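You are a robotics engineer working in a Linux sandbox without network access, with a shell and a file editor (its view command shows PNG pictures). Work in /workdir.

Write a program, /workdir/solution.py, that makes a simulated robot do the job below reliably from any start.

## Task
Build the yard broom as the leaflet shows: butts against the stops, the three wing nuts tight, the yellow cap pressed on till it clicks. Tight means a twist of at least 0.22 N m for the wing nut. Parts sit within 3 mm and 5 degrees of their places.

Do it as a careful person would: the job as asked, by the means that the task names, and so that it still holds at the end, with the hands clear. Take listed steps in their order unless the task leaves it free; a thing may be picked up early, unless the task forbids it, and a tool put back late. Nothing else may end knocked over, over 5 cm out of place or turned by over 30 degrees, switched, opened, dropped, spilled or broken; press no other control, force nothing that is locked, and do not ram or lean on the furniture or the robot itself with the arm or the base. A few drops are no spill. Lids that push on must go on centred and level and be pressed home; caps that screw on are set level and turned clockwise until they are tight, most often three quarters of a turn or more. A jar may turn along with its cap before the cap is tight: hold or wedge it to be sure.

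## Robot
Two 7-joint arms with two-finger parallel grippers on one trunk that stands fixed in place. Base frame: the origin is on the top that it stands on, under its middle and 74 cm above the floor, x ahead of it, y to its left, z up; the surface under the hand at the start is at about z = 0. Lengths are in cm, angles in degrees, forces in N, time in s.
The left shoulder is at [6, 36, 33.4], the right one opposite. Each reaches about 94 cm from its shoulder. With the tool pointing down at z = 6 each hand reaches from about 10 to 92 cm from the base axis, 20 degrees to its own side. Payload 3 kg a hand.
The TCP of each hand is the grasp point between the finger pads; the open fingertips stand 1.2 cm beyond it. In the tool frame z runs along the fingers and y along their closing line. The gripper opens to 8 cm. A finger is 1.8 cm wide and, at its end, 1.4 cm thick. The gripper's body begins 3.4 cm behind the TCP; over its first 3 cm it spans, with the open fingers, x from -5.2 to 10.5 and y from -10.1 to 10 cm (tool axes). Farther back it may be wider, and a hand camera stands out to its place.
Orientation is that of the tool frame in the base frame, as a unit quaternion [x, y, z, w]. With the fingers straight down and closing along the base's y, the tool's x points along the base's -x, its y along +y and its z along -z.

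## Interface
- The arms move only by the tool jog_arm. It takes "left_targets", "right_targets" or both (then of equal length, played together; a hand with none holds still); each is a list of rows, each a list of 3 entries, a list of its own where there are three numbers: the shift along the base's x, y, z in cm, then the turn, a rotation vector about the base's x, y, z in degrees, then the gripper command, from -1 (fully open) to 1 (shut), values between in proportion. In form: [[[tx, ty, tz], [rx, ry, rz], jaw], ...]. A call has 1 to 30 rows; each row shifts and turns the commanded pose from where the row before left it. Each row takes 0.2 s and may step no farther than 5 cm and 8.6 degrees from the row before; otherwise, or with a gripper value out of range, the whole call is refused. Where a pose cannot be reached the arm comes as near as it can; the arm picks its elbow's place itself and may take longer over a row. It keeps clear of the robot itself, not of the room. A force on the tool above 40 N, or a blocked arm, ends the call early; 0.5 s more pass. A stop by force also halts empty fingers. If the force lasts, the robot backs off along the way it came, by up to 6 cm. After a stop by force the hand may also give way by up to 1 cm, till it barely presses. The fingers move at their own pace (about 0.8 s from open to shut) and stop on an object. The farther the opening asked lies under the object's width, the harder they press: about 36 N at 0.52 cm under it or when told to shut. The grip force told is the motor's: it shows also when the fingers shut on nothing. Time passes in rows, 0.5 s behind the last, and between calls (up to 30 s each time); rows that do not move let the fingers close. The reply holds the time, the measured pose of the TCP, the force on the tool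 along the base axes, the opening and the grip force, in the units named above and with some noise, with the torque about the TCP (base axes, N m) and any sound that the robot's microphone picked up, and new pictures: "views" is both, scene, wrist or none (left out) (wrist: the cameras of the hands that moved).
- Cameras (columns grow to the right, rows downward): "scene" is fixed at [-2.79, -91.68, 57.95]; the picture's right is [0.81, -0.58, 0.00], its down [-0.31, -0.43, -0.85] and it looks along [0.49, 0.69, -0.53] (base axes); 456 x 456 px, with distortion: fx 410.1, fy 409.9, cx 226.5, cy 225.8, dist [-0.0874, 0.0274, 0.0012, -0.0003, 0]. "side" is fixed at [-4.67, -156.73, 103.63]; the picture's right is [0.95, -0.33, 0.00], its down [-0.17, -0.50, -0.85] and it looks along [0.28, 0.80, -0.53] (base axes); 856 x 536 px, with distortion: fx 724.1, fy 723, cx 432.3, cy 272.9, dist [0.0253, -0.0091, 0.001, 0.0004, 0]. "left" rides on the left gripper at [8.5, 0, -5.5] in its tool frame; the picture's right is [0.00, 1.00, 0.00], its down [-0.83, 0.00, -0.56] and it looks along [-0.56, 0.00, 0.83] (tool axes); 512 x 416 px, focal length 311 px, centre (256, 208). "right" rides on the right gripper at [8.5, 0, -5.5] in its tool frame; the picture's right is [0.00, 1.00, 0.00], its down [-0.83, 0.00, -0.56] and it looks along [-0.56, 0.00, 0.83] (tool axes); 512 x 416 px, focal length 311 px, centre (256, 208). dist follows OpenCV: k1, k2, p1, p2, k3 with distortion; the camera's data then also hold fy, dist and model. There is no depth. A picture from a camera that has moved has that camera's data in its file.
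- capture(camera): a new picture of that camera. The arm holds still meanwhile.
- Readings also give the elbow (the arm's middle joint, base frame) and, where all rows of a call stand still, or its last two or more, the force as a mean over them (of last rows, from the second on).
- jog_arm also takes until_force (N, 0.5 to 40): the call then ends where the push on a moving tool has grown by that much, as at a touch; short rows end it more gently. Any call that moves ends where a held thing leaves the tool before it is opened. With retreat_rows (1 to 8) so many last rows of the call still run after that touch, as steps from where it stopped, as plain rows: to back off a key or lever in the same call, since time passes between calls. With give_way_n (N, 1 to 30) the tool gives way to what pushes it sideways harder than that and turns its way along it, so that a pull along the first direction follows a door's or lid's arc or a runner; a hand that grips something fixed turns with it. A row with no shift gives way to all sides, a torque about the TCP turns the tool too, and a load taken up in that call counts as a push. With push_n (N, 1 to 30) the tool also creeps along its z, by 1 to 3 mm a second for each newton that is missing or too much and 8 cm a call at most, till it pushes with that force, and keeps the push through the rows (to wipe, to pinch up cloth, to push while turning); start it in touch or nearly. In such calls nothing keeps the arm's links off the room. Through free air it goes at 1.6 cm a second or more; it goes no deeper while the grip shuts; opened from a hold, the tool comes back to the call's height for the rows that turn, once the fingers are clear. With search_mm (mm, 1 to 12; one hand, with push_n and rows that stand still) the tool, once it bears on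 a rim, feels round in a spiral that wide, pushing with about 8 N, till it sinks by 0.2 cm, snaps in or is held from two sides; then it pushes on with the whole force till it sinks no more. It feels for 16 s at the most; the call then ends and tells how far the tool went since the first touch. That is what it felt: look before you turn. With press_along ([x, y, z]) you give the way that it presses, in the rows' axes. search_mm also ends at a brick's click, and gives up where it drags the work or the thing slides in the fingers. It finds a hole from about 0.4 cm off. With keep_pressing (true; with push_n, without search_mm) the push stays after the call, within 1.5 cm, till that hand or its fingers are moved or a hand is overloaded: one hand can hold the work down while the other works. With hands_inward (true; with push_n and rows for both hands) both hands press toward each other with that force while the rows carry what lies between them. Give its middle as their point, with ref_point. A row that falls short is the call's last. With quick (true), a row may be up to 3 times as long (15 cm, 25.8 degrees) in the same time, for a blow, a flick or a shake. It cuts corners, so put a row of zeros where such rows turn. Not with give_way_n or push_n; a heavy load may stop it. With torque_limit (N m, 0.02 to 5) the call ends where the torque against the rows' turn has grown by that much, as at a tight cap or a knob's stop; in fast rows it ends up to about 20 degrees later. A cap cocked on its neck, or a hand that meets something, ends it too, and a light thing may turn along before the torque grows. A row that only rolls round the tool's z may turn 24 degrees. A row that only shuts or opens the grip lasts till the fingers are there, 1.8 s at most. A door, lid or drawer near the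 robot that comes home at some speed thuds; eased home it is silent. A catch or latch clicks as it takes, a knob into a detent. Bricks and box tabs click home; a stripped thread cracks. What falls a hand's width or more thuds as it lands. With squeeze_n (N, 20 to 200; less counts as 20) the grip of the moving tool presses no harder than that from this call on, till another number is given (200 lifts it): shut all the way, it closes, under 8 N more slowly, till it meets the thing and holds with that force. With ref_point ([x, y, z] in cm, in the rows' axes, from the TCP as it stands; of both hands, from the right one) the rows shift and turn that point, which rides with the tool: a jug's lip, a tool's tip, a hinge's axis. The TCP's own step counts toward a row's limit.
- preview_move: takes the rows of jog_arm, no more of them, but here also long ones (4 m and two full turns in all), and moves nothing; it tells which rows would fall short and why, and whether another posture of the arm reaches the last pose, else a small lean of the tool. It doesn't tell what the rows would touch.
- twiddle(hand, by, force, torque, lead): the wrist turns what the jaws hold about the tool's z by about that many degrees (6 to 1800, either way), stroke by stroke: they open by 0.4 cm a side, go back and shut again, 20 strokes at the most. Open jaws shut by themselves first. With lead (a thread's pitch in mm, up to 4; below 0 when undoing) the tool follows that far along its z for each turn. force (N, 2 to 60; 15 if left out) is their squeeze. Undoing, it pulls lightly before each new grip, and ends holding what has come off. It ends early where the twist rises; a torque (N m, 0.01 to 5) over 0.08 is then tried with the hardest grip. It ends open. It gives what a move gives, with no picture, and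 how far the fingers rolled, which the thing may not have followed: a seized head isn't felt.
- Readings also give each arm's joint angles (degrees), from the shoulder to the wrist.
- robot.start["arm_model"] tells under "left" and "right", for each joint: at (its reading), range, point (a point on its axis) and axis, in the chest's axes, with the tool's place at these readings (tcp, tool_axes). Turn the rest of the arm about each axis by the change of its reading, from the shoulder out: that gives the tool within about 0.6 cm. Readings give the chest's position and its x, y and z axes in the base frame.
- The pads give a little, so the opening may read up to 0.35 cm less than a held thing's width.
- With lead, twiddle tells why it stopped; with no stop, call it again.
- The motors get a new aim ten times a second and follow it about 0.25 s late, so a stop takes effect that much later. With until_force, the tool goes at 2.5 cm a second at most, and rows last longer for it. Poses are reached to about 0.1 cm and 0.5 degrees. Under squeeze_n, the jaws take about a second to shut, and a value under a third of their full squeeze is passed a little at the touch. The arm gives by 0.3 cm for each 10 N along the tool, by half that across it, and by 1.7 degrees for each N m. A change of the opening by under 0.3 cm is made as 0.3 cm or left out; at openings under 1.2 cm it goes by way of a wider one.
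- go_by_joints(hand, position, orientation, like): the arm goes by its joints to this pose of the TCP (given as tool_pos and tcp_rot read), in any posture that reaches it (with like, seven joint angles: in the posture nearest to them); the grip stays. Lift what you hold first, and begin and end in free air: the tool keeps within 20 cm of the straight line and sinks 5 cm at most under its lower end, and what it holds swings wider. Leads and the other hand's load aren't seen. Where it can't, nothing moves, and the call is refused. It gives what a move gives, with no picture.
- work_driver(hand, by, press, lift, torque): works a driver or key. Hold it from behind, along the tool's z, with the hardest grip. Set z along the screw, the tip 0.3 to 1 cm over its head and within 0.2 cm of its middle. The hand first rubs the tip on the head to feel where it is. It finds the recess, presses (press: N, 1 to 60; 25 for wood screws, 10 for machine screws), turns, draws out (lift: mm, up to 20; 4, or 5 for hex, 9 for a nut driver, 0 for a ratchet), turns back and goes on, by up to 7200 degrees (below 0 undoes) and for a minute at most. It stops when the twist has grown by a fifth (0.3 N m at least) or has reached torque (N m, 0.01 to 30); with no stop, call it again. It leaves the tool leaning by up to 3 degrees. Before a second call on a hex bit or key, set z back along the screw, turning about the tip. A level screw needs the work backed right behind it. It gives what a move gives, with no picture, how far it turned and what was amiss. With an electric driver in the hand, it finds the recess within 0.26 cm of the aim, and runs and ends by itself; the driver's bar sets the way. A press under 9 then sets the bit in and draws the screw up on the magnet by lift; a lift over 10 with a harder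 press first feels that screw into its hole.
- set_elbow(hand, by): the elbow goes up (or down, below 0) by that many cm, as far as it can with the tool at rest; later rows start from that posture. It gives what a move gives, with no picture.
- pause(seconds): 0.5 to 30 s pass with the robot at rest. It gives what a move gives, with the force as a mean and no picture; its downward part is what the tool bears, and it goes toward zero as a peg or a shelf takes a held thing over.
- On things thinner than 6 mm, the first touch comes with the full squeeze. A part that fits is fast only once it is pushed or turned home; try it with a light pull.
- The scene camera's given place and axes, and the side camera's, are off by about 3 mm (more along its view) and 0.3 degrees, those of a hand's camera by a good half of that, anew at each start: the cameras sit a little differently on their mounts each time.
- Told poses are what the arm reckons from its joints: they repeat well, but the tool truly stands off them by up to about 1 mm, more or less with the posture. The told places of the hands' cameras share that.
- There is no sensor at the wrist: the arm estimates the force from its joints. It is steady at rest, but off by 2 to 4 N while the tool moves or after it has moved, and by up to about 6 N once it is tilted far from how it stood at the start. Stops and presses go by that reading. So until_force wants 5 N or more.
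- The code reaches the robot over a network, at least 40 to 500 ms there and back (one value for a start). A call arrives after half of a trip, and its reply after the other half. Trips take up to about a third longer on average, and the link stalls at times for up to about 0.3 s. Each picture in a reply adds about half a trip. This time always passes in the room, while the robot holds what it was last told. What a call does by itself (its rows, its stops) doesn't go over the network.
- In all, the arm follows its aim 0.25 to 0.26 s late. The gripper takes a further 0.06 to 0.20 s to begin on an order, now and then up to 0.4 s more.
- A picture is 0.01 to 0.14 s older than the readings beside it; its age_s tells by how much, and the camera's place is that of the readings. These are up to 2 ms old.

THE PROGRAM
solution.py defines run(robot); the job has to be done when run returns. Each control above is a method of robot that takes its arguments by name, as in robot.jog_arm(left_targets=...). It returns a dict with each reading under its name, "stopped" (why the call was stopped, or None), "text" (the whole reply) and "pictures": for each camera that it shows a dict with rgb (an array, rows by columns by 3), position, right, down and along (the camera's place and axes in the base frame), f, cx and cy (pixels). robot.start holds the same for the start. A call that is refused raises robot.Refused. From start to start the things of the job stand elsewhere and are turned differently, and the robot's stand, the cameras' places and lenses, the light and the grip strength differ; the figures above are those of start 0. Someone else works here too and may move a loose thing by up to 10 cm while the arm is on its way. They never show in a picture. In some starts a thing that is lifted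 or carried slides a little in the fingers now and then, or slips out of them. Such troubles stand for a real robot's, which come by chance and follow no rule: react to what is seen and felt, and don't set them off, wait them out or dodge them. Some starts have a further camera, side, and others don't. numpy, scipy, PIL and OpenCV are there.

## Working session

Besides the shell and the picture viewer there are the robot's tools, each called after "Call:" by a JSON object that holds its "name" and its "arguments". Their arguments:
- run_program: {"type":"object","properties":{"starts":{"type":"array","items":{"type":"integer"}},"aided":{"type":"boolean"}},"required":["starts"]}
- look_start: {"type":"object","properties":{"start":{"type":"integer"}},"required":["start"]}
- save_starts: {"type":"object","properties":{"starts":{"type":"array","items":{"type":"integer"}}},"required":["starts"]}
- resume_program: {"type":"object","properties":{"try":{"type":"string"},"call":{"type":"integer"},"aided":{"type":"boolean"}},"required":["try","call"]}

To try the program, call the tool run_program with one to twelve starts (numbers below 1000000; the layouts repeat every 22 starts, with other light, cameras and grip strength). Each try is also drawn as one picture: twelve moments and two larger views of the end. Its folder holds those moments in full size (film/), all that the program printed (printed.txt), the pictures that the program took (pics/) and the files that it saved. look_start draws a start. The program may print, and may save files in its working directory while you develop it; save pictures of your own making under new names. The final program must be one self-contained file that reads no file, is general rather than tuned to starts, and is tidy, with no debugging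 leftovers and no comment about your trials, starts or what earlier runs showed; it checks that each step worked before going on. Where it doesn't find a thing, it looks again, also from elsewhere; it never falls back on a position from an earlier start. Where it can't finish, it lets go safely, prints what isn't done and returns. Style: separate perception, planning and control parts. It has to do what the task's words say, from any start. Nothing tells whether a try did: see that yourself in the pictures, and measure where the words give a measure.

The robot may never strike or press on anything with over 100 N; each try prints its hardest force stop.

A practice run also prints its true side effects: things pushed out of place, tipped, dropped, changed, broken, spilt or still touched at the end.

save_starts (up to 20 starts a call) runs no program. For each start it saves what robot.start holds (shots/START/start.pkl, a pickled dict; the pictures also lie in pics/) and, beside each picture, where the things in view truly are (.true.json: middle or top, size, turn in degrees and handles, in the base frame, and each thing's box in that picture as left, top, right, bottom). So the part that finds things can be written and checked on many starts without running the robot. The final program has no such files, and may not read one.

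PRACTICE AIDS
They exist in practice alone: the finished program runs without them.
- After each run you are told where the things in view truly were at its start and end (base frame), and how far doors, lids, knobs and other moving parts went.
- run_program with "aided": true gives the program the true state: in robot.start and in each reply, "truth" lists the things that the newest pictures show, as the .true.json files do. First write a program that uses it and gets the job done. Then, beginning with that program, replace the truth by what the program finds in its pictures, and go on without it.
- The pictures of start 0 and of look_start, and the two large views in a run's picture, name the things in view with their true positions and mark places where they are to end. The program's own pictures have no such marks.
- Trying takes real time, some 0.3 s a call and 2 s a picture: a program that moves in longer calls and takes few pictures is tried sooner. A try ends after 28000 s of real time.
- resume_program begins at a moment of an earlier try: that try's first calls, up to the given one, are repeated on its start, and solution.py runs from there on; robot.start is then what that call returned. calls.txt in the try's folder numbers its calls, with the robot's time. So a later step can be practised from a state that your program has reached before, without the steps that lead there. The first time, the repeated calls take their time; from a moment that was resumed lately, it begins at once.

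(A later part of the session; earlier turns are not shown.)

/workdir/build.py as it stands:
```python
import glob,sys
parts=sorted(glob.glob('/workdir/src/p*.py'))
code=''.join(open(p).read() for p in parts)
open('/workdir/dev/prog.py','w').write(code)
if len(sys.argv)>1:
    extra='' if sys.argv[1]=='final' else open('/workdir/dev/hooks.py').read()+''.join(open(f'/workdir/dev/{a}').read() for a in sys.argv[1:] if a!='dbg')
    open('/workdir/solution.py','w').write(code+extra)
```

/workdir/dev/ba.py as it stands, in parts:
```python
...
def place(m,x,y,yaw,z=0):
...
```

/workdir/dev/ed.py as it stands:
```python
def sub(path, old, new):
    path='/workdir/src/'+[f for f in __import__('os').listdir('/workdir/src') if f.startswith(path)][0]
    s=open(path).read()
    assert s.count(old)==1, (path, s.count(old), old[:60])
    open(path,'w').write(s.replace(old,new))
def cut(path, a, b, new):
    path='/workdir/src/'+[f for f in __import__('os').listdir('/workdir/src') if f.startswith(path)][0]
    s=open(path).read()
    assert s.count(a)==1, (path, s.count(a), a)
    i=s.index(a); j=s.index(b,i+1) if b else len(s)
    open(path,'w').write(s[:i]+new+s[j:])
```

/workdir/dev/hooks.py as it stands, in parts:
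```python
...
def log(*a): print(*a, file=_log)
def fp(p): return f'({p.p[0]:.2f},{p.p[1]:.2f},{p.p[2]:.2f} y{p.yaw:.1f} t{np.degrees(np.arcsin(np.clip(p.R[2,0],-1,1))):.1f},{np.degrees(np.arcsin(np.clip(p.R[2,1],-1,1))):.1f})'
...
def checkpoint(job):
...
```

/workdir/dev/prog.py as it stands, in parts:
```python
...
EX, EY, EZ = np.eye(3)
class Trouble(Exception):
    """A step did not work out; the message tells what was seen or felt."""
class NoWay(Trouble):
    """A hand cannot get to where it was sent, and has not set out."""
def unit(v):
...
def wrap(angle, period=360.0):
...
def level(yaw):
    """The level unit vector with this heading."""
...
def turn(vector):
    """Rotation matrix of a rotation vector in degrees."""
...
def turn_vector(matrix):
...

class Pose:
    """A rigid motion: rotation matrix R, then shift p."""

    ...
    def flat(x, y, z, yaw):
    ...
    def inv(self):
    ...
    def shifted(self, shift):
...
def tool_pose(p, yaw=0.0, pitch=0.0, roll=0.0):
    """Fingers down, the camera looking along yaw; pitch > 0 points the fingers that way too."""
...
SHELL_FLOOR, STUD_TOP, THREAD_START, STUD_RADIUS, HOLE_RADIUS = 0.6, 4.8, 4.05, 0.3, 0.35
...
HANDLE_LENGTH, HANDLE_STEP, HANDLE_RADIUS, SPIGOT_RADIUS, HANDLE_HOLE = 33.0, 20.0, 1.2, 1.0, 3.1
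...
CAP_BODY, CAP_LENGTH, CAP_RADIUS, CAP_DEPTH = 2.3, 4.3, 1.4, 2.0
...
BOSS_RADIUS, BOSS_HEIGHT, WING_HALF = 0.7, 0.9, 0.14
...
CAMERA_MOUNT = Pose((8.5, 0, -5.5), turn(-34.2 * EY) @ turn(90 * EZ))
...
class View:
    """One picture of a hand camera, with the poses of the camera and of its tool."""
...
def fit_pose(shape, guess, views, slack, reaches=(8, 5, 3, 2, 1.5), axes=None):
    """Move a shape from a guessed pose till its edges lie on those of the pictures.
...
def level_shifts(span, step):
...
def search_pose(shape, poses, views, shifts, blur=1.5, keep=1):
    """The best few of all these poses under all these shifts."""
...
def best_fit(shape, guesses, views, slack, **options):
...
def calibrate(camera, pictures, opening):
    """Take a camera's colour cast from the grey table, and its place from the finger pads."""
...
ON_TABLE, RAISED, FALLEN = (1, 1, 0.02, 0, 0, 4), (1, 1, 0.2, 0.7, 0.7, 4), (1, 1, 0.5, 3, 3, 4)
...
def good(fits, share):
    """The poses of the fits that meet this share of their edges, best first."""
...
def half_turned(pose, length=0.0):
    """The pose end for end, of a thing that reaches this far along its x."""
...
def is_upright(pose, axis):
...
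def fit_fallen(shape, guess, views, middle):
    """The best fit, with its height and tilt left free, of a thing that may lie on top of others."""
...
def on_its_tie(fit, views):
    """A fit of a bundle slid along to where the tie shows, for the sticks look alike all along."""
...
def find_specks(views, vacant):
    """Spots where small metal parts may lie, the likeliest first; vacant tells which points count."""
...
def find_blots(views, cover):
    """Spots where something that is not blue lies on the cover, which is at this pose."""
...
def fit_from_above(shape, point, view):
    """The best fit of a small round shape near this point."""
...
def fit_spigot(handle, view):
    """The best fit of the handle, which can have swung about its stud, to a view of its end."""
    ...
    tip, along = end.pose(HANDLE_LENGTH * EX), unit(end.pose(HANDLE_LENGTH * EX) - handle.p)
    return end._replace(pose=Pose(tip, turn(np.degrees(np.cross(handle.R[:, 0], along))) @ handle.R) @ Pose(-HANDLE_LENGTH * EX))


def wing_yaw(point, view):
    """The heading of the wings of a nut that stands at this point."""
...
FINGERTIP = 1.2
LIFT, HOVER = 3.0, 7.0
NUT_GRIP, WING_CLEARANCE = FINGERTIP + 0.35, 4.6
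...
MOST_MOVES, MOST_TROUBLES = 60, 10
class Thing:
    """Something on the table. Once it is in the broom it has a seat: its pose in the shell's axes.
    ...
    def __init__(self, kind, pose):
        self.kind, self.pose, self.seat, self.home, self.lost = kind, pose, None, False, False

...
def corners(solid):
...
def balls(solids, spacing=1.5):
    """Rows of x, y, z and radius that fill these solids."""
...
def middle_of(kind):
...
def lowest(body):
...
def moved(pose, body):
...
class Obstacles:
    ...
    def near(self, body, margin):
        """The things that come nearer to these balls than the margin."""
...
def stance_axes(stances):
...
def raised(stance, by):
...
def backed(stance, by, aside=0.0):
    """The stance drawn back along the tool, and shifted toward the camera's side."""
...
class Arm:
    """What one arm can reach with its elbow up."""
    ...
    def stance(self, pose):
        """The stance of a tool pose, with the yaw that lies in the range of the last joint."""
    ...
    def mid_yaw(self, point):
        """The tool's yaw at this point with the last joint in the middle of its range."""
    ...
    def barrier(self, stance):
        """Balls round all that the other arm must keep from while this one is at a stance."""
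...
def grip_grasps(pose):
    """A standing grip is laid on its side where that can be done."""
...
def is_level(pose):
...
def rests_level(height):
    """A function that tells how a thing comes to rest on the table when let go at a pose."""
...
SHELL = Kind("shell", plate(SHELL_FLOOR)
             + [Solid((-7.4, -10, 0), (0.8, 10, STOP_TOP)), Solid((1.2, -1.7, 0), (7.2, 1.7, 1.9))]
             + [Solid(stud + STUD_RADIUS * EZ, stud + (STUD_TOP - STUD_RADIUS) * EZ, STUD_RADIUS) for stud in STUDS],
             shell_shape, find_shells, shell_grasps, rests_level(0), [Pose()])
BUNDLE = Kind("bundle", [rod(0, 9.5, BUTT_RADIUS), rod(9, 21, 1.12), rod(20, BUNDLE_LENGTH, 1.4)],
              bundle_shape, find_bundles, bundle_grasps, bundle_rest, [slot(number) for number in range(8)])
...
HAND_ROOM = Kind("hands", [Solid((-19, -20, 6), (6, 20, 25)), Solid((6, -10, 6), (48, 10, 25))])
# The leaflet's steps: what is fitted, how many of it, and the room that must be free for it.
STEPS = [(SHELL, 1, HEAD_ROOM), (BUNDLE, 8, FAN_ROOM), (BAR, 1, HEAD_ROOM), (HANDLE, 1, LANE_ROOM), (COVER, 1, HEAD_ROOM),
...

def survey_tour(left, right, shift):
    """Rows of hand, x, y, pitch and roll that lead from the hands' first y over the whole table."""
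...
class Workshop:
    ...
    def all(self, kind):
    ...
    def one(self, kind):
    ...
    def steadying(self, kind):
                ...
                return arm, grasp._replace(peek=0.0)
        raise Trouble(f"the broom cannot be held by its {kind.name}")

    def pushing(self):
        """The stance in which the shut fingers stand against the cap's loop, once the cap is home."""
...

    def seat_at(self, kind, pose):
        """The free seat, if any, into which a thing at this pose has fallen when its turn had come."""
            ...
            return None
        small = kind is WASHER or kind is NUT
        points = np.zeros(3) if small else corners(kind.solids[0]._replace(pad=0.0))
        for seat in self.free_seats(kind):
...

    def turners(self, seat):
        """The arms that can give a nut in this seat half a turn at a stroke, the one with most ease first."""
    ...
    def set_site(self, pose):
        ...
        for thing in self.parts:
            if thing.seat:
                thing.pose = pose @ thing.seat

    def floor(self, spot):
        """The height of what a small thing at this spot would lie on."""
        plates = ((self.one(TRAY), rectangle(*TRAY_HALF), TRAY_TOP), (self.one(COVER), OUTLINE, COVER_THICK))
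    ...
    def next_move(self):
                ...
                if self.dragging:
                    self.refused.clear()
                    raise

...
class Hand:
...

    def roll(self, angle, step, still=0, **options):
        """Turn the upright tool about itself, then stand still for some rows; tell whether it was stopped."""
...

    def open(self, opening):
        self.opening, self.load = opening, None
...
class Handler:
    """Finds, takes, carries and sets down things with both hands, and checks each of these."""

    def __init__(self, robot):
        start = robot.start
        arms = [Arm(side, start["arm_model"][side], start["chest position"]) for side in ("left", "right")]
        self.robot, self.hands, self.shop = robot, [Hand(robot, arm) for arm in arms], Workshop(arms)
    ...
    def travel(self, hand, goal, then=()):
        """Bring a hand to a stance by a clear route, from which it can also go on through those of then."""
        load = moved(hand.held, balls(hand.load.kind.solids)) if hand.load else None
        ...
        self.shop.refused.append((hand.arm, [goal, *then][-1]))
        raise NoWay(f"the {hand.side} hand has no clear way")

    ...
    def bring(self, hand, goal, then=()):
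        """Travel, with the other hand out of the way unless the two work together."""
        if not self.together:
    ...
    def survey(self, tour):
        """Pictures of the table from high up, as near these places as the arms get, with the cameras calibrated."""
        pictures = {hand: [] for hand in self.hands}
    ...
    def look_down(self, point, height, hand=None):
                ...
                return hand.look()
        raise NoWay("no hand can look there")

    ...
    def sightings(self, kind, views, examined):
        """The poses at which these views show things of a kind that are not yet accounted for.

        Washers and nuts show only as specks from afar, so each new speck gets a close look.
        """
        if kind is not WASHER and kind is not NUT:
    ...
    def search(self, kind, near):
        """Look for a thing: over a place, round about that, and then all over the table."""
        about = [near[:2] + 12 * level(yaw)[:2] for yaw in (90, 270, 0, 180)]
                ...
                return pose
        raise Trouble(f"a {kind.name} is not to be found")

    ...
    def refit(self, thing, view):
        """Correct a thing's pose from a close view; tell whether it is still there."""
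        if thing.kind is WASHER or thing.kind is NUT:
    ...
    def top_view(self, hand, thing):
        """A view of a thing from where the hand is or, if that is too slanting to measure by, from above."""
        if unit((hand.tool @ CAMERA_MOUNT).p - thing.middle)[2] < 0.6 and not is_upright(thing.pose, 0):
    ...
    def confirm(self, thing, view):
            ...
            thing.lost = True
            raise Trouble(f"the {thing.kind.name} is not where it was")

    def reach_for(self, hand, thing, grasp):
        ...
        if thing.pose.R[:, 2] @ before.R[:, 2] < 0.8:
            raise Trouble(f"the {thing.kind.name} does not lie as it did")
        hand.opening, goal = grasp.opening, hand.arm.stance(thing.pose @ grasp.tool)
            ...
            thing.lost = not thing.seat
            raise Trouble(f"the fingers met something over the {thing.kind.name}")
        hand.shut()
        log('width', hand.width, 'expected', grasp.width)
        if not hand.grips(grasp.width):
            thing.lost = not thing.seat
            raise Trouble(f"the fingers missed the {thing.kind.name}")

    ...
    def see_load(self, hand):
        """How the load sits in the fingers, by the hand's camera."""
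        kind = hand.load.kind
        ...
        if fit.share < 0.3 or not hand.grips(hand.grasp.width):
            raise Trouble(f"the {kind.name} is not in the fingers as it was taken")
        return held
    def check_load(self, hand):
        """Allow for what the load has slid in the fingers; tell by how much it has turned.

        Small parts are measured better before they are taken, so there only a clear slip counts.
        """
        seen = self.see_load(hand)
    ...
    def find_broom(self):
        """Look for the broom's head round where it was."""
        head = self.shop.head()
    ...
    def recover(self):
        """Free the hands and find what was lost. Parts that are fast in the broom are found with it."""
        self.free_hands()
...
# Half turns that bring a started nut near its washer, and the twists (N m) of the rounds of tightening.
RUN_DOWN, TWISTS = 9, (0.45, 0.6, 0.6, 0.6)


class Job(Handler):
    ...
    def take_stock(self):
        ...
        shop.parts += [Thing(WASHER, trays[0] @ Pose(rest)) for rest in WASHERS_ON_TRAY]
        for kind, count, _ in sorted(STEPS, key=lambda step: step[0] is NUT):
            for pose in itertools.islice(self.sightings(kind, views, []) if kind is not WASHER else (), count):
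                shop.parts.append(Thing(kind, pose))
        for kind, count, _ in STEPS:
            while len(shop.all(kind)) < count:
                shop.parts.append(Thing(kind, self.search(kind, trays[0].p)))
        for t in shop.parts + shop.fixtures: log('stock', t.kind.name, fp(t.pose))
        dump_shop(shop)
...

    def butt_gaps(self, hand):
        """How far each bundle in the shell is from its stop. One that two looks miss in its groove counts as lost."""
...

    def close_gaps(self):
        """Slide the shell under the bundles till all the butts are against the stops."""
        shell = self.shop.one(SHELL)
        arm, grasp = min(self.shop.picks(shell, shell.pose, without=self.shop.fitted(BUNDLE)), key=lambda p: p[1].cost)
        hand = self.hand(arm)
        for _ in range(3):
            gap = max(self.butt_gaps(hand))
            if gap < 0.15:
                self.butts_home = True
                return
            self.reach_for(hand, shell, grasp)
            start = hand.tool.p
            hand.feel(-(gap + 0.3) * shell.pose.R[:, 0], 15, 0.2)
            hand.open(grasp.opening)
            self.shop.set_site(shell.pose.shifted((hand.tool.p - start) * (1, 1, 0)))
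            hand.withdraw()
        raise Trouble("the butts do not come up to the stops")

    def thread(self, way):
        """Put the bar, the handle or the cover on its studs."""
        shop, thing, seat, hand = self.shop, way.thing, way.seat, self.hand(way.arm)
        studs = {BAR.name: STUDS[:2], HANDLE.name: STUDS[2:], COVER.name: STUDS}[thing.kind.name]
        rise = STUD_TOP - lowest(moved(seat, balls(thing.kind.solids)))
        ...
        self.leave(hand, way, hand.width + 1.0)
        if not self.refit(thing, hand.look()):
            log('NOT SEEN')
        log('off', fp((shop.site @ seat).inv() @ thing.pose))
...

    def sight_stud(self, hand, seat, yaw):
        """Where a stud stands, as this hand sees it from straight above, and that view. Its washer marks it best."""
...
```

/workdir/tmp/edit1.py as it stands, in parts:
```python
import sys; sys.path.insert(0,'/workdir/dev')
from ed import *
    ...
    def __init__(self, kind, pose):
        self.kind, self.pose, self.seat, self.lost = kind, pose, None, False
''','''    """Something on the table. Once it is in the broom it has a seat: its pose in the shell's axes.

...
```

```bash
cd /workdir && cat > src/p60_handle.py <<'EOF'


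class Handler:
    """Finds, takes, carries and sets down things with both hands, and checks each of these."""

    def __init__(self, robot):
        start = robot.start
        arms = [Arm(side, start["arm_model"][side], start["chest position"]) for side in ("left", "right")]
        self.robot, self.hands, self.shop = robot, [Hand(robot, arm) for arm in arms], Workshop(arms)
        self.together = False

    def hand(self, arm):
        return self.hands[self.shop.arms.index(arm)]

    def other(self, hand):
        return self.hands[1 - self.hands.index(hand)]

    def travel(self, hand, goal, then=()):
        """Bring a hand to a stance by a clear route, from which it can also go on through those of then."""
        load = moved(hand.held, balls(hand.load.kind.solids)) if hand.load else None
        other = self.other(hand)
        routes = self.shop.routes(hand.arm, hand.stance, goal, hand.opening, load, self.shop.obstacles(hand.load),
                                  other.arm.barrier(other.stance))
        for route in itertools.islice(routes, 8):
            if hand.reaches([*route, *then]):
                hand.follow(route, 3.5 if hand.load else 4.8)
                return
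        self.shop.refused.append((hand.arm, [goal, *then][-1]))
        raise NoWay(f"the {hand.side} hand has no clear way")

    def park(self, hand):
        if np.linalg.norm(hand.tool.p - hand.arm.parking[:3]) > 2.0:
            self.travel(hand, hand.arm.parking)

    def bring(self, hand, goal, then=()):
        """Travel, with the other hand out of the way unless the two work together."""
        if not self.together:
            self.park(self.other(hand))
        self.travel(hand, goal, then)

    def bring_to_any(self, hand, goals):
        for goal in goals:
            with contextlib.suppress(NoWay):
                return self.bring(hand, goal)
        raise NoWay(f"the {hand.side} hand has no clear way")

    def survey(self, tour):
        """Pictures of the table from high up, as near these places as the arms get, with the cameras calibrated."""
        pictures = {hand: [] for hand in self.hands}
        for side, x, y, pitch, roll in tour:
            hand = self.hands[side]
            with contextlib.suppress(Trouble):
                hand.follow([np.array([x, y, 36, 0, pitch, roll], float)], 4.8)
            if pitch < -20:
                pictures[hand].append(hand.picture())
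        for hand in self.hands:
            calibrate(hand.camera, pictures[hand], hand.width)
        return [View(picture, hand.camera, hand.width) for hand in self.hands for picture in pictures[hand]]

    def look_down(self, point, height, hand=None):
        """A view from as nearly over a point, and at this height, as can be had: by this hand, or else by either."""
        for z, shift in itertools.product(sorted({height, 22, 28}, key=lambda z: abs(z - height)), (0, -5, 5, -9)):
            eye = np.array([point[0] + shift, point[1], z])
            for each in [hand] if hand else sorted(self.hands, key=lambda h: abs(np.linalg.norm(eye - h.arm.shoulder) - 48)):
                each.opening = 8.0
                with contextlib.suppress(NoWay):
                    self.bring_to_any(each, self.shop.viewpoints(each.arm, eye, each.stance)[:3])
                    return each.look()
        raise NoWay("no hand can look there")

    def sightings(self, kind, views, examined, near=None):
        """The poses at which these views show things of a kind that are not yet accounted for.

        Washers and nuts show only as specks from afar, so each new speck gets a close look, the nearest first.
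        """
        shop = self.shop
        if kind not in SMALL_PARTS:
            yield from (pose for pose in kind.find(views) if shop.is_new(kind, pose))
            return
        spots = find_specks(views, shop.vacant) + find_blots(views, shop.one(COVER).pose)
        for spot in spots if near is None else sorted(spots, key=lambda spot: np.linalg.norm(spot - near)):
            if shop.is_new(kind, Pose(spot)) and all(np.linalg.norm((spot - other)[:2]) > 2.0 for other in examined):
                examined.append(spot)
                with contextlib.suppress(NoWay):
                    view = self.look_down(spot, 17)
                    fits = [kind.find(spot, floor, [view]) for floor in shop.floors(spot)]
                    log('speck', spot, [(fp(fit.pose), round(fit.share, 2)) for fit in fits])
                    yield from (pose for pose in good(fits, 0.6 if kind is WASHER else 0.5)[:1] if shop.is_new(kind, pose))

    def search(self, kind, near):
        """Look for a thing: over a place, round about that, and then all over the table."""
        about = [near + 12 * level(yaw) for yaw in (90, 270, 0, 180)]
        far = sorted(self.shop.lookouts(), key=lambda spot: np.linalg.norm(spot - near[:2]))
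        views, examined = [], []
        for point, height in [(near, 24)] * (kind in SMALL_PARTS) + [(point, 36) for point in [near, *about, *far]]:
            with contextlib.suppress(NoWay):
                views.append(self.look_down(point, height))
                for pose in self.sightings(kind, views[-3:], examined, near):
                    log('found', kind.name, fp(pose))
                    return pose
        raise Trouble(f"a {kind.name} is not to be found")

    def gauge(self, thing):
        """Measure, from two sides, the height and the tilt of a thing that lies on top of others."""
        aside = 6 * (thing.pose.R[:, 0] + thing.pose.R[:, 1])
        with contextlib.suppress(NoWay):
            views = [self.look_down(thing.middle + side * aside, 28) for side in (1, -1)]
            fit = fit_fallen(thing.kind.shape, thing.pose, views, middle_of(thing.kind))
            log('gauged', fp(thing.pose), '->', fp(fit.pose), round(fit.share, 2))
            if fit.share > 0.35:
                thing.pose = fit.pose

    def find_again(self, thing):
        """Find a thing that is lost. It may lie on top of others, or have fallen into a seat."""
        shop, kind = self.shop, thing.kind
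        thing.pose, thing.seat, thing.lost = kind.rest(thing.pose), None, True
        pose = self.search(kind, thing.middle)
        if kind is GRIP and pose.R[:, 0] @ thing.pose.R[:, 0] < 0 and not is_upright(pose, 0):
            pose = half_turned(pose, GRIP_LENGTH)
        thing.pose = pose
        if (kind not in (*SMALL_PARTS, CAP) and not is_upright(pose, 0)
                and (lowest(thing.body) > 0.3 or not is_level(pose) or shop.obstacles(thing).near(thing.body, -0.2))):
            self.gauge(thing)
        thing.seat, thing.lost = shop.seat_at(kind, thing.pose), False
        shop.set_site(shop.site)

    def refit(self, thing, view):
        """Correct a thing's pose from a close view; tell whether it is still there."""
        fit = fit_again(thing.kind, thing.pose, self.shop.floor(thing.middle), view)
        log('refit', thing.kind.name, fp(thing.pose), '->', fp(fit.pose), round(fit.share, 2), round(fit.ends, 2))
        there = fit.share > 0.45 and (thing.kind is not HANDLE or thing.seat or fit.ends > 0.2)
        if there:
            thing.pose = fit.pose
        return there

    def top_view(self, hand, thing):
        """A view of a thing from where the hand is or, if that is too slanting to measure by, from above."""
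        if unit((hand.tool @ CAMERA_MOUNT).p - thing.middle)[2] < 0.6 and not is_upright(thing.pose, 0):
            with contextlib.suppress(NoWay):
                return self.look_down(thing.middle, 17, hand)
        return hand.look()

    def confirm(self, thing, view):
        if not self.refit(thing, view):
            thing.lost = True
            raise Trouble(f"the {thing.kind.name} is not where it was")

    def reach_for(self, hand, thing, grasp):
        """Look at a thing from close by, and bring the fingers down to their place on it."""
        hand.opening, before = grasp.opening, thing.pose
        goal = hand.arm.stance(thing.pose @ grasp.tool)
        self.bring(hand, backed(goal, HOVER, grasp.peek), [backed(goal, HOVER), goal])
        if grasp.opening:
            self.confirm(thing, self.top_view(hand, thing) if abs(goal[4]) > 15 else hand.look())
        if thing.pose.R[:, 2] @ before.R[:, 2] < 0.97 or not thing.seat and not self.shop.allows(
                hand.arm, thing.pose @ grasp.tool, grasp.opening, self.shop.obstacles(thing)):
            raise Trouble(f"the {thing.kind.name} does not lie as it did")
        hand.opening, goal = grasp.opening, hand.arm.stance(thing.pose @ grasp.tool)
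        along = stance_axes(goal)[:, 2]
        if abs(goal[4] - hand.stance[4]) > 5 or abs(goal[3] - hand.stance[3]) > 10:
            self.travel(hand, backed(goal, HOVER), [goal])
        hand.move(backed(goal, HOVER), backed(goal, LIFT))
        hand.settle(backed(goal, LIFT), 0.06 if thing.kind in SMALL_PARTS else 0.12)
        depth = hand.tool.p[2] - goal[2] + grasp.touch * (0.4 if grasp.opening else 1.0)
        if hand.feel(along * depth / -along[2], 8.0, 0.5) and hand.tool.p[2] > goal[2] + (0.3 if grasp.opening else 1.0):
            self.fail_at(hand, thing, f"the fingers met something over the {thing.kind.name}")

    def fail_at(self, hand, thing, message):
        """Give up this way of getting at a thing, and have the thing looked for anew."""
        self.shop.refused.append((hand.arm, hand.stance))
        thing.lost = not thing.seat
        raise Trouble(message)

    def seize(self, hand, thing, grasp):
        self.reach_for(hand, thing, grasp)
        hand.shut()
        log('width', hand.width, 'expected', grasp.width)
        if not hand.grips(grasp.width):
            self.fail_at(hand, thing, f"the fingers missed the {thing.kind.name}")

    def take(self, way):
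        thing, hand, grasp = way.thing, self.hand(way.arm), way.grasp
        self.seize(hand, thing, grasp)
        hand.grasp, hand.source = grasp, thing.pose
        off = (hand.tool.inv() @ thing.pose @ grasp.tool).p
        hand.hold(thing, grasp.tool.inv().shifted(off * (1, 0, 1)))
        hand.seen = hand.held
        if thing.kind is BUNDLE and grasp.peek:
            hand.seen = self.see_load(hand)
        hand.withdraw()
        return hand

    def see_load(self, hand):
        """How the load sits in the fingers, by the hand's camera."""
        kind = hand.load.kind
        slack = (0.5, 0.05, 0.15, {HANDLE.name: 8, COVER.name: 2}.get(kind.name, 0.3), 1.0 if kind is BUNDLE else 3.0, 0.5)
        view = hand.look()
        fit = max((fit_pose(kind.shape, hand.load.pose.shifted(shift * hand.tool.R[:, 0]), [view], slack,
                            (9, 6, 4, 3, 2, 1.5), hand.tool) for shift in (0, 0.25, -0.25, 0.5, -0.5, 0.8, -0.8)),
                  key=lambda fit: fit.share - 0.25 * np.linalg.norm((hand.tool @ hand.seen).p - fit.pose.p))
        held = hand.tool.inv() @ fit.pose
        change = held @ hand.held.inv()
        log('in hand', kind.name, change.p, turn_vector(change.R), round(fit.share, 2), round(fit.ends, 2))
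        if fit.share < 0.3 or not hand.grips(hand.grasp.width):
            raise Trouble(f"the {kind.name} is not in the fingers as it was taken")
        return held

    def check_load(self, hand):
        """Allow for what the load has slid in the fingers; tell by how much it has turned.

        Small parts are measured better before they are taken, so there only a clear slip counts.
        """
        seen = self.see_load(hand)
        change = seen @ hand.seen.inv()
        turned = np.linalg.norm(turn_vector(change.R))
        if hand.load.kind not in SMALL_PARTS or np.linalg.norm(seen.p - hand.seen.p) > 0.18 or turned > 4.0:
            hand.seen = seen
            hand.hold(hand.load, change @ hand.held)
        return turned

    def set_down(self, hand, target, resting):
        """Let the load go at a target, and see whether it has come to rest as foreseen."""
        thing, goal = hand.load, hand.arm.stance(target @ hand.grasp.tool)
        self.bring(hand, backed(raised(goal, LIFT), HOVER - LIFT), [goal])
        hand.move(raised(goal, LIFT), raised(goal, 1.5), step=2.5)
        hand.sink(goal[2])
        hand.open(hand.grasp.opening)
        thing.pose = resting
        hand.move(backed(hand.stance, LIFT), backed(hand.stance, HOVER), step=2.5)
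        if not self.refit(thing, self.top_view(hand, thing)):
            self.find_again(thing)

    def drag(self, way):
        """Pull a thing along under the shut fingers, and see where it has got to."""
        thing, hand, shift = way.thing, self.hand(way.arm), way.target.p - way.thing.pose.p
        self.reach_for(hand, thing, way.grasp)
        self.shop.refused.append((hand.arm, hand.stance))
        thing.pose, thing.lost = way.target, True
        hand.jog([hand.row(shift / 15)] * 15, push_n=6)
        hand.withdraw()
        self.find_again(thing)

    def transfer(self, way):
        if way.grasp.opening:
            self.set_down(self.take(way), way.target, way.thing.kind.rest(way.target))
        else:
            self.drag(way)

    def free_hands(self):
        """Put back what the hands hold, unless it is in its seat, and draw them off."""
        self.together = False
        for hand in self.hands:
            hand.jog([hand.row()])
            if hand.load and (hand.load.seat or not hand.grips(hand.grasp.width)):
                hand.load.lost, hand.load = not hand.load.seat, None
            if not hand.load and hand.opening < hand.width + 0.3:
                hand.open(min(hand.width + 1.2, 8.0))
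            if hand.tool.p[2] < 12:
                hand.withdraw()
        for hand in self.hands:
            if hand.load:
                self.set_down(hand, hand.source, hand.source)

    def find_broom(self):
        """Look for the broom's head round where it was."""
        head = self.shop.head()
        view = self.look_down(head.middle, 36)
        poses = [head.pose @ Pose.flat(0, 0, 0, yaw) for yaw in range(-21, 22, 3)]
        head.pose, = search_pose(head.kind.shape, poses, [view], level_shifts(10.5, 0.3), 2.5)
        self.sight_broom(view)

    def sight_broom(self, view):
        head = self.shop.head()
        self.confirm(head, view)
        self.shop.set_site(rests_level(0)(head.pose))

    def recover(self):
        """Free the hands and find what was lost. Parts that are fast in the broom are found with it."""
        self.free_hands()
        fast = [t for t in self.shop.parts if t.lost and t.seat and t.kind not in (BUNDLE, *SMALL_PARTS)]
        if fast and self.shop.fitted(BUNDLE):
            self.find_broom()
            for thing in fast:
                thing.lost = False
        for thing in self.shop.parts:
            if thing.lost:
                self.find_again(thing)

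    def stand_down(self):
        """Leave nothing in the hands, and take them out of the way. What cannot be put back is lowered where it is."""
        with contextlib.suppress(Trouble, self.robot.Refused):
            self.free_hands()
        for hand in self.hands:
            with contextlib.suppress(Trouble, self.robot.Refused):
                if hand.load:
                    hand.sink(hand.tool.p[2] - lowest(hand.load.body))
                    hand.open(hand.grasp.opening)
                    hand.withdraw()
                if hand.arm.parking is not None:
                    self.park(hand)
EOF
cat > tmp/edit2.py <<'EOF'
import sys; sys.path.insert(0,'/workdir/dev')
from ed import *
sub('p00','''class Pose:''','''def swing(a, b):
    """Rotation matrix of the least turn that takes the unit vector a to b."""
    axis = np.cross(a, b)
    return turn(unit(axis) * np.degrees(np.arctan2(np.linalg.norm(axis), a @ b)))


class Pose:''')
sub('p30','''Pose(tip, turn(np.degrees(np.cross(handle.R[:, 0], along))) @ handle.R)''','''Pose(tip, swing(handle.R[:, 0], along) @ handle.R)''')
sub('p30','''def wing_yaw(''','''def fit_on_handle(shape, seat, view):
    """The best fit of a grip or cap that has been started on the handle, and is to go on to this seat."""
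    guesses = search_pose(shape, [seat], [view], np.outer(np.arange(-0.5, 12.5, 0.1), seat.R[:, 0]), 2.0)
    return best_fit(shape, guesses, [view], (0.3, 0.3, 0.1, 0, 0, 1))


def wing_yaw(''')
sub('p40','''def survey_tour(''','''def fit_again(kind, pose, floor, view):
    """The fit of a thing that was last known to be at this pose. A thing that looks the same when turned keeps its axes."""
    middle = pose(middle_of(kind))
    if kind in SMALL_PARTS:
        fit = kind.find(middle, floor, [view])
        if kind is WASHER:
            return fit._replace(pose=Pose(fit.pose.p, swing(pose.R[:, 2], fit.pose.R[:, 2]) @ pose.R))
        return fit if fit.pose.R[:, 0] @ pose.R[:, 0] > 0 else fit._replace(pose=half_turned(fit.pose))
    slack = RAISED if lowest(moved(pose, balls(kind.solids))) > 0.3 else ON_TABLE
    fit = fit_pose(kind.shape, pose, [view], slack, (14, 9, 6, 4, 3, 2, 1.5), Pose(middle))
    return on_its_tie(fit, [view]) if kind is BUNDLE else fit


def survey_tour(''')
sub('p40','''# The leaflet's steps:''','''SMALL_PARTS = (WASHER, NUT)
# The leaflet's steps:''')
sub('p40','''        small = kind is WASHER or kind is NUT
        points = np.zeros(3) if small else corners''','''        points = np.zeros(3) if kind in SMALL_PARTS else corners''')
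sub('p40','''        raise Trouble(f"the broom cannot be held by its {kind.name}")''','''        self.refused.clear()
        raise Trouble(f"the broom cannot be held by its {kind.name}")''')
sub('p40','''        self.kind, self.pose, self.seat, self.home, self.lost = kind, pose, None, False, False''','''        self.kind, self.pose, self.seat, self.lost = kind, pose, None, False
        self.home, self.half_turns = False, 0''')
EOF
python3 tmp/edit2.py
```

```text
(no output)
```

```bash
cd /workdir && cat > tmp/edit3.py <<'EOF'
import sys; sys.path.insert(0,'/workdir/dev')
from ed import *
sub('p60','''        shop.set_site(shop.site)
''','''        if thing.seat:
            thing.pose = shop.site @ thing.seat
        else:
            thing.home, thing.half_turns = False, 0
''')
cut('p70','''        for kind, count, _ in sorted(STEPS''','''        for t in shop.parts + shop''','''        for kind, count, _ in sorted(STEPS, key=lambda step: step[0] is NUT):
            for pose in itertools.islice(self.sightings(kind, views, []), count - len(shop.all(kind))):
                shop.parts.append(Thing(kind, pose))
            while len(shop.all(kind)) < count:
                shop.parts.append(Thing(kind, self.search(kind, trays[0].p)))
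''')
sub('p70','''    def butt_gaps(self, hand):''','''    def butt_gaps(self, hand=None):''')
cut('p70','''    def close_gaps(''','''    def thread(''','''    def close_gaps(self):
        """Slide the shell under the bundles till all the butts are against the stops."""
        shop, shell, hand = self.shop, self.shop.one(SHELL), None
        for _ in range(3):
            gap = max(self.butt_gaps(hand))
            if gap < 0.15:
                self.butts_home = True
                return
            picks = shop.picks(shell, shell.pose, without=[thing for thing in shop.parts if thing.seat])
            if not picks:
                break
            arm, grasp = min(picks, key=lambda pick: pick[1].cost)
            hand = self.hand(arm)
            self.seize(hand, shell, grasp)
            start = hand.tool.p
            hand.feel(-(gap + 0.3) * shell.pose.R[:, 0], 15, 0.2)
            hand.open(grasp.opening)
            shop.set_site(shell.pose.shifted((hand.tool.p - start) * (1, 1, 0)))
            hand.withdraw()
        raise Trouble("the butts do not come up to the stops")

''')
cut('p70','''        if not self.refit(thing, hand.look()):
            log('NOT SEEN')''','''    def sight_stud(''','''        if not self.refit(thing, hand.look()) or not lies_at(thing.kind, thing.pose, shop.site @ seat):
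            thing.seat, thing.lost = None, True
            raise Trouble(f"the {thing.kind.name} does not sit on its studs")
        log('off', fp((shop.site @ seat).inv() @ thing.pose))
        thing.pose = shop.site @ seat

''')
cut('p40','''        points = np.zeros(3) if kind in SMALL_PARTS''','''    def turners(''','''        return next((seat for seat in self.free_seats(kind) if lies_at(kind, pose, self.site @ seat)), None)

''')
sub('p40','''def survey_tour(''','''def lies_at(kind, pose, place):
    """Whether a thing at this pose has gone into a place in the broom. A bundle may yet be short of its stop."""
    points = np.zeros(3) if kind in SMALL_PARTS else corners(kind.solids[0]._replace(pad=0.0))
    off = np.abs(place.inv()(pose(points)) - points - (kind is BUNDLE) * 1.8 * EX)
    return is_level(pose) and np.all(off < ((2.2, 0.6, 0.6) if kind is BUNDLE else (0.6, 0.6, 0.9)))


def survey_tour(''')
cut('p70','''        for _ in range(3):
            spot, _ = self.sight_stud''',None,'''        for attempt in range(4):
            spot, _ = self.sight_stud(hand, way.seat, yaw)

            def over(height):
                axes = turn(wrap(yaw - hand.stance[3]) * EZ) @ rests_level(0)(hand.load.pose).R
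                return hand.placing(Pose((*spot, STUD_TOP - underside + height), axes))

            hand.move(raised(over(1.0), 2.0), over(1.0))
            self.check_load(hand)
            hand.settle(over(0.3), 0.04, [hand.held.p])
            hand.sink(over(-0.9)[2], 7.0, 0.1)
            if hand.tool.p[2] > over(-0.5)[2]:
                hand.jog([hand.row()] * 2, push_n=5, **({"search_mm": 3} if attempt else {}))
            log('depth', hand.tool.p[2] - over(0)[2])
            if hand.tool.p[2] < over(-0.5)[2]:
                return hand
            hand.move(raised(hand.stance, 1.5))
        raise Trouble(f"the {way.thing.kind.name} does not go on its stud")

    def fit_washer(self, way):
        hand, washer = self.start_on_stud(way, way.arm.stance(way.target @ way.grasp.tool)[3]), way.thing
        self.leave(hand, way, way.grasp.opening)
        fit = fit_from_above(ring_shape, washer.pose.p, hand.look())
        log('ring', fit.pose.p - washer.pose.p, fit.share)
        if fit.share < 0.45 or np.linalg.norm(fit.pose.p - washer.pose.p) > 0.6:
            washer.lost = True
            raise Trouble("the washer does not lie on its stud")

    def grip_nut(self, hand, nut, stance):
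        """Shut the fingers on the boss of a nut that is on its stud."""
        hand.move(stance)
        hand.settle(stance, 0.08)
        hand.shut()
        if not hand.grips(2 * BOSS_RADIUS):
            nut.lost = hand.width < 2 * BOSS_RADIUS
            raise Trouble("the fingers missed the wing nut on its stud")

    def come_to_nut(self, hand, nut):
        """Look how a nut stands on its stud, and take it with room for a stroke; tell the stance for that."""
        middle, hand.opening = hand.arm.mid_yaw(nut.pose.p), WING_CLEARANCE
        spot, view = self.sight_stud(hand, nut.seat, middle + 45)
        yaw = middle + 60 + wrap(wing_yaw((*spot, nut.seat.p[2]), view) - middle - 60, 180)
        stance = np.r_[spot, nut.seat.p[2] + NUT_GRIP, yaw, 0, 0]
        self.travel(hand, raised(stance, LIFT + 1), [stance])
        self.grip_nut(hand, nut, stance)
        return stance

    def swing_back(self, hand, nut, stance):
        """Let the nut go, and take it again half a turn back."""
        hand.opening, hand.load = WING_CLEARANCE, None
        hand.jog([hand.row()] + [hand.row(spin=22.5 * EZ)] * 8)
        self.grip_nut(hand, nut, np.r_[stance[:3], hand.stance[3], 0, 0])

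    def fit_nut(self, way):
        hand, nut = self.start_on_stud(way, way.arm.mid_yaw(way.target.p) + 90), way.thing
        nut.seat = way.seat
        log('nut starts at', nut.pose.p[2])
        self.run_down(hand, nut, np.r_[nut.pose.p[:2], nut.seat.p[2] + NUT_GRIP])

    def resume_nut(self, nut):
        hand = self.hand((self.shop.turners(nut.seat) or self.shop.team()[1:])[0])
        self.run_down(hand, nut, self.come_to_nut(hand, nut))

    def run_down(self, hand, nut, stance):
        """Run the nut in the fingers down till just over its washer. Tight before the others are down, it would tip the cover."""
        while not nut.home:
            resists = hand.stroke(15, **({"torque_limit": 0.35} if nut.half_turns else {"push_n": 5}))
            nut.home, nut.half_turns = resists and nut.half_turns > 0 or nut.half_turns >= RUN_DOWN, nut.half_turns + 1
            if not nut.home:
                self.swing_back(hand, nut, stance)
        hand.open(WING_CLEARANCE)
        nut.pose = self.shop.site @ nut.seat
        hand.withdraw()

    def steady(self, kind):
        """Take hold of the broom by its handle or its cover; tell the hand and its grasp."""
        arm, grasp = self.shop.steadying(kind)
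        self.seize(self.hand(arm), self.shop.one(kind), grasp)
        if kind is COVER:
            self.shop.set_site(rests_level(0)(self.shop.one(COVER).pose))
        self.together = True
        return self.hand(arm), grasp

    def turn_tight(self, hand, nut, twist):
        """Turn a nut till it resists with this twist; tell how far the hand turned for that."""
        stance = self.come_to_nut(hand, nut)
        for strokes in range(2 * RUN_DOWN):
            if hand.stroke(7, torque_limit=twist):
                break
            self.swing_back(hand, nut, stance)
        else:
            raise Trouble("a wing nut does not grow tight")
        log('tight after', strokes, stance[3] - hand.stance[3], hand.moment, hand.width, fp(self.shop.site))
        turned = stance[3] - hand.stance[3] + 180 * strokes
        hand.open(WING_CLEARANCE)
        hand.withdraw()
        return turned

    def tighten(self):
        """Go round the nuts till none gives. The other hand sets the handle straight and stays either side of it, lest the broom turn.

        The fingers slip round a tight nut by some 35 degrees, till they meet its wings.
        """
        shop = self.shop
        fork, grasp = self.steady(HANDLE)
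        askew = (shop.site @ shop.one(HANDLE).seat @ grasp.tool).inv()(fork.tool.p)[1]
        log('askew', askew)
        if abs(askew) > 0.25:
            fork.feel(-askew * fork.tool.R[:, 1], 8.0, 0.15)
        fork.open(fork.width + 0.4)
        nuts = sorted(shop.fitted(NUT), key=lambda nut: -nut.seat.p[0])
        for twist in TWISTS:
            turned = max([self.turn_tight(self.other(fork), nut, twist) for nut in nuts])
            if twist > TWISTS[0] and turned < 70:
                self.tight = True
                return self.free_hands()
        raise Trouble("the wing nuts do not stay tight")

    def sight_spigot(self, view):
        handle = self.shop.one(HANDLE)
        fit = fit_spigot(handle.pose, view)
        log('spigot', fp(handle.pose @ Pose(HANDLE_LENGTH * EX)), '->', fp(fit.pose @ Pose(HANDLE_LENGTH * EX)), round(fit.share, 2), round(fit.ends, 2), 'in head', fp(self.shop.site.inv() @ fit.pose))
        if fit.share > 0.5:
            handle.pose = fit.pose
        return fit.share > 0.5

    def before_spigot(self, hand, distance, height=0.0):
        """The stance that holds the load in line with the handle, its mouth this far from the handle's end."""
        handle = self.shop.one(HANDLE).pose
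        axes = tool_pose((0, 0, 0), handle.yaw).R @ hand.held.R
        axes = swing(axes[:, 0], handle.R[:, 0]) @ axes
        return hand.placing(Pose(handle((HANDLE_LENGTH + distance) * EX) + height * EZ, axes))

    def line_up(self, hand):
        """Bring the mouth of the load just before the handle's end, after seeing both in one picture."""
        for distance, height in ((1.2, 3.5), (2.2, 4.5), (1.2, 5.5)):
            hand.move(self.before_spigot(hand, distance, height))
            if self.sight_spigot(hand.look()):
                break
        self.check_load(hand)
        hand.settle(self.before_spigot(hand, 0.6, 0.6), 0.06, [hand.held.p])
        hand.sink(self.before_spigot(hand, 0.6)[2])

    def push_on(self, way):
        """Push the grip or the cap onto the handle while the other hand holds the head."""
        thing, handle = way.thing, self.shop.one(HANDLE)
        hand = self.take(way)
        self.bring(hand, self.before_spigot(hand, 1.2, 4.0))
        self.together = True
        self.steady(COVER)

        def depth():
            return HANDLE_LENGTH - handle.pose.inv()(thing.pose.p)[0]

        for _ in range(4):
            self.line_up(hand)
            inward, hand.clicked = -handle.pose.R[:, 0], False
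            if hand.feel(1.5 * inward, 8.0, 0.1):
                log('blocked', depth(), hand.reply['text'][-300:]); hand.look()
            if depth() < 0.5:
                hand.jog([hand.row()] * 2, push_n=12, search_mm=3, press_along=inward.tolist())
                log('searched', depth(), hand.reply['text'][-400:]); hand.look()
            if depth() > 0.5:
                break
            hand.move(hand.stance + np.r_[-2.0 * inward, 0, 0, 0])
        else:
            raise Trouble(f"the {thing.kind.name} does not go on the handle")
        thing.seat = way.seat
        length = HANDLE_LENGTH - (thing.seat.p - handle.seat.p)[0]
        for force, beyond in ((10, 0.0), (25, 1.2)) if thing.kind is GRIP else ((12, 0.3),):
            hand.feel((length + beyond - depth()) * inward, force, 0.45 if force < 12 else 0.15)
            log('pushed', force, length - depth(), hand.force, hand.reply.get('heard'))
        hand.open(way.grasp.opening)
        hand.withdraw()
        self.press_home(hand, thing)

    def way_to_go(self, hand, thing):
        """How far the grip or the cap is from home. The cap hides the handle's end, so it is measured against the grip."""
        handle, grip = self.shop.one(HANDLE), self.shop.one(GRIP)
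        view = self.look_down(handle.pose(30 * EX), 20, hand)
        if thing is grip:
            self.sight_spigot(view)
        elif self.refit(grip, view):
            handle.pose = handle.pose.shifted(grip.pose(GRIP_LENGTH * EX) - handle.pose((HANDLE_STEP + GRIP_LENGTH) * EX))
        seat = handle.pose @ handle.seat.inv() @ thing.seat
        fit = fit_on_handle(thing.kind.shape, seat, view)
        log('on handle', thing.kind.name, fp(seat.inv() @ fit.pose), round(fit.share, 2), round(fit.ends, 2))
        if fit.share < 0.4 or np.linalg.norm(seat.inv()(fit.pose.p)[1:]) > 0.7:
            thing.seat, thing.lost = None, True
            raise Trouble(f"the {thing.kind.name} is not on the handle")
        thing.pose = fit.pose
        return seat.inv()(fit.pose.p)[0]

    def press_home(self, hand, thing):
        """Press the grip till it is seen to be home, the cap till it clicks; ever harder, the other hand holding the head."""
        if not self.together:
            self.steady(COVER)
        for force in (*PRESSES, None):
            left = self.way_to_go(hand, thing)
            thing.home = left < 0.25 if thing.kind is GRIP else hand.clicked
            if thing.home:
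                return self.free_hands()
            if force:
                (self.press_grip if thing.kind is GRIP else self.press_cap)(hand, thing, left, force)
        raise Trouble(f"the {thing.kind.name} does not go home")

    def press_grip(self, hand, grip, left, force):
        self.seize(hand, grip, grip_grasps(grip.pose)[0])
        hand.feel(-(left + 1.0) * grip.pose.R[:, 0], force, 0.45)
        hand.open(hand.width + 1.5)
        hand.withdraw()

    def press_cap(self, hand, cap, left, force):
        """The cap would slide in the fingers, so the shut fingers push on its loop."""
        hand.opening, inward = 0.0, -cap.pose.R[:, 0] * (1, 1, 0)
        start = hand.arm.stance(tool_pose((*cap.pose((CAP_LENGTH + 1.5) * EX)[:2], FINGERTIP + 0.6), cap.pose.yaw))
        self.travel(hand, raised(start, LIFT + 1), [start])
        hand.settle(raised(start, LIFT), 0.1)
        if hand.sink(start[2], 8.0, 0.5):
            raise Trouble("the fingers met something behind the cap")
        hand.push((left + 2.0) * inward, force, 0.1)
        log('pressed', force, hand.tool.p - start[:3], hand.force, hand.reply.get('heard')); hand.look()
        hand.move(start)
        hand.withdraw()

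    def advance(self):
        """Do the next thing that the job calls for."""
        shop = self.shop
        if not shop.site:
            return self.take_stock()
        if not shop.loose(BUNDLE) and not self.butts_home:
            return self.close_gaps()
        for thing in self.started():
            return self.resume_nut(thing) if thing.kind is NUT else self.press_home(self.hand(shop.team()[0]), thing)
        if not shop.loose(NUT) and not self.tight:
            return self.tighten()
        way = shop.next_move()
        log('NEXT', way.thing.kind.name, way.arm.side, 'IN' if way.seat else 'aside' if way.grasp.opening else 'DRAG', way.arm.stance(way.thing.pose @ way.grasp.tool), way.arm.stance(way.target @ way.grasp.tool), fp(way.target))
        fit = {SHELL.name: self.place_shell, BUNDLE.name: self.lay_bundle, WASHER.name: self.fit_washer,
               NUT.name: self.fit_nut, GRIP.name: self.push_on, CAP.name: self.push_on}.get(way.thing.kind.name, self.thread)
        return fit(way) if way.seat else self.transfer(way)

    def recover(self):
        """Whatever went wrong may have jolted the bundles, so they are checked anew while the shell can still be moved."""
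        super().recover()
        self.butts_home &= bool(self.shop.fitted(HANDLE))

    def started(self):
        """The parts that are on the broom but have yet to be brought home."""
        return [thing for kind in (NUT, GRIP, CAP) for thing in self.shop.fitted(kind) if not thing.home]

    def progress(self):
        return sum(bool(thing.seat) + thing.home for thing in self.shop.parts) + bool(self.shop.site) + self.butts_home + self.tight

    def undone(self):
        """What remains to be done, in words."""
        counts = [(count - len(self.shop.fitted(kind)), kind.name) for kind, count, _ in STEPS]
        return ([f"{count} {name} to fit" for count, name in counts if count]
                + [f"a {thing.kind.name} to bring home" for thing in self.started()]
                + ["butts to bring to the stops"] * (not self.butts_home) + ["wing nuts to tighten"] * (not self.tight))

    def work(self, until=lambda: False):
        """Go on till the job is done, setting things right after each trouble. Give up where nothing comes of that."""
        best, steps, troubles, troubled = 0, 0, 0, False
        while self.undone() and not until():
            try:
                if troubled:
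                    self.recover()
                troubled = False
                self.advance()
            except (Trouble, self.robot.Refused) as trouble:
                log('TROUBLE', trouble); traceback.print_exc(file=_log)
                troubled, troubles = True, troubles + 1
                if troubles >= MOST_TROUBLES:
                    raise Trouble(str(trouble))
            steps += 1
            if self.progress() > best:
                best, steps, troubles = self.progress(), 0, 0
                self.shop.refused.clear()
                checkpoint(self)
            elif steps > MOST_MOVES / 2:
                raise Trouble("moving things about leads nowhere")


def run(robot):
    job = Job(robot)
    try:
        job.work()
    except Trouble as trouble:
        print(f"Stopped: {trouble}.")
    job.stand_down()
    print(f"Not done: {', '.join(job.undone())}." if job.undone() else "The broom is built.")
''')
sub('p70','''RUN_DOWN, TWISTS = 9, (0.45, 0.6, 0.6, 0.6)''','''RUN_DOWN, TWISTS = 9, (0.45, 0.6, 0.6, 0.6)
# The pushes that are tried in turn on a part that is not yet home.
PRESSES = (22, 30, 37)''')
cut('p50','''    def roll(self''','''    def open(self''','''    def stroke(self, step, **options):
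        """Turn the upright tool clockwise about itself, as far as the wrist goes with ease; tell whether it was stopped."""
        angle = min(self.arm.mid_yaw(self.tool.p) - 90 - self.stance[3], -step)
        count = int(np.ceil(-angle / step - 0.1))
        self.jog([self.row(spin=angle / count * EZ)] * count, **options)
        return bool(self.stopped)

''')
cut('p40','''    def pushing(self):''','''    def seat_at(''','')
EOF
python3 tmp/edit3.py && python3 build.py && python3 -c "import sys; sys.path.insert(0,'dev'); import prog" && python3 -m pyflakes dev/prog.py 2>/dev/null | grep -v "log\|fp\b" | head; grep -n "pushing\|\.roll(" src/*
```

```text
src/p10_shapes.py:50:            for a, b in zip(corners, np.roll(corners, -1, axis=0))]
src/p30_find.py:101:    sides, offsets = np.roll(corners, -1, axis=0) - corners, np.asarray(points)[..., None, :2] - corners
src/p30_find.py:357:    rise = top.mean(lambda view: np.roll(view.cue("light"), -4, 1) / (np.roll(view.cue("light"), 4, 1) + 1) - 1)
```

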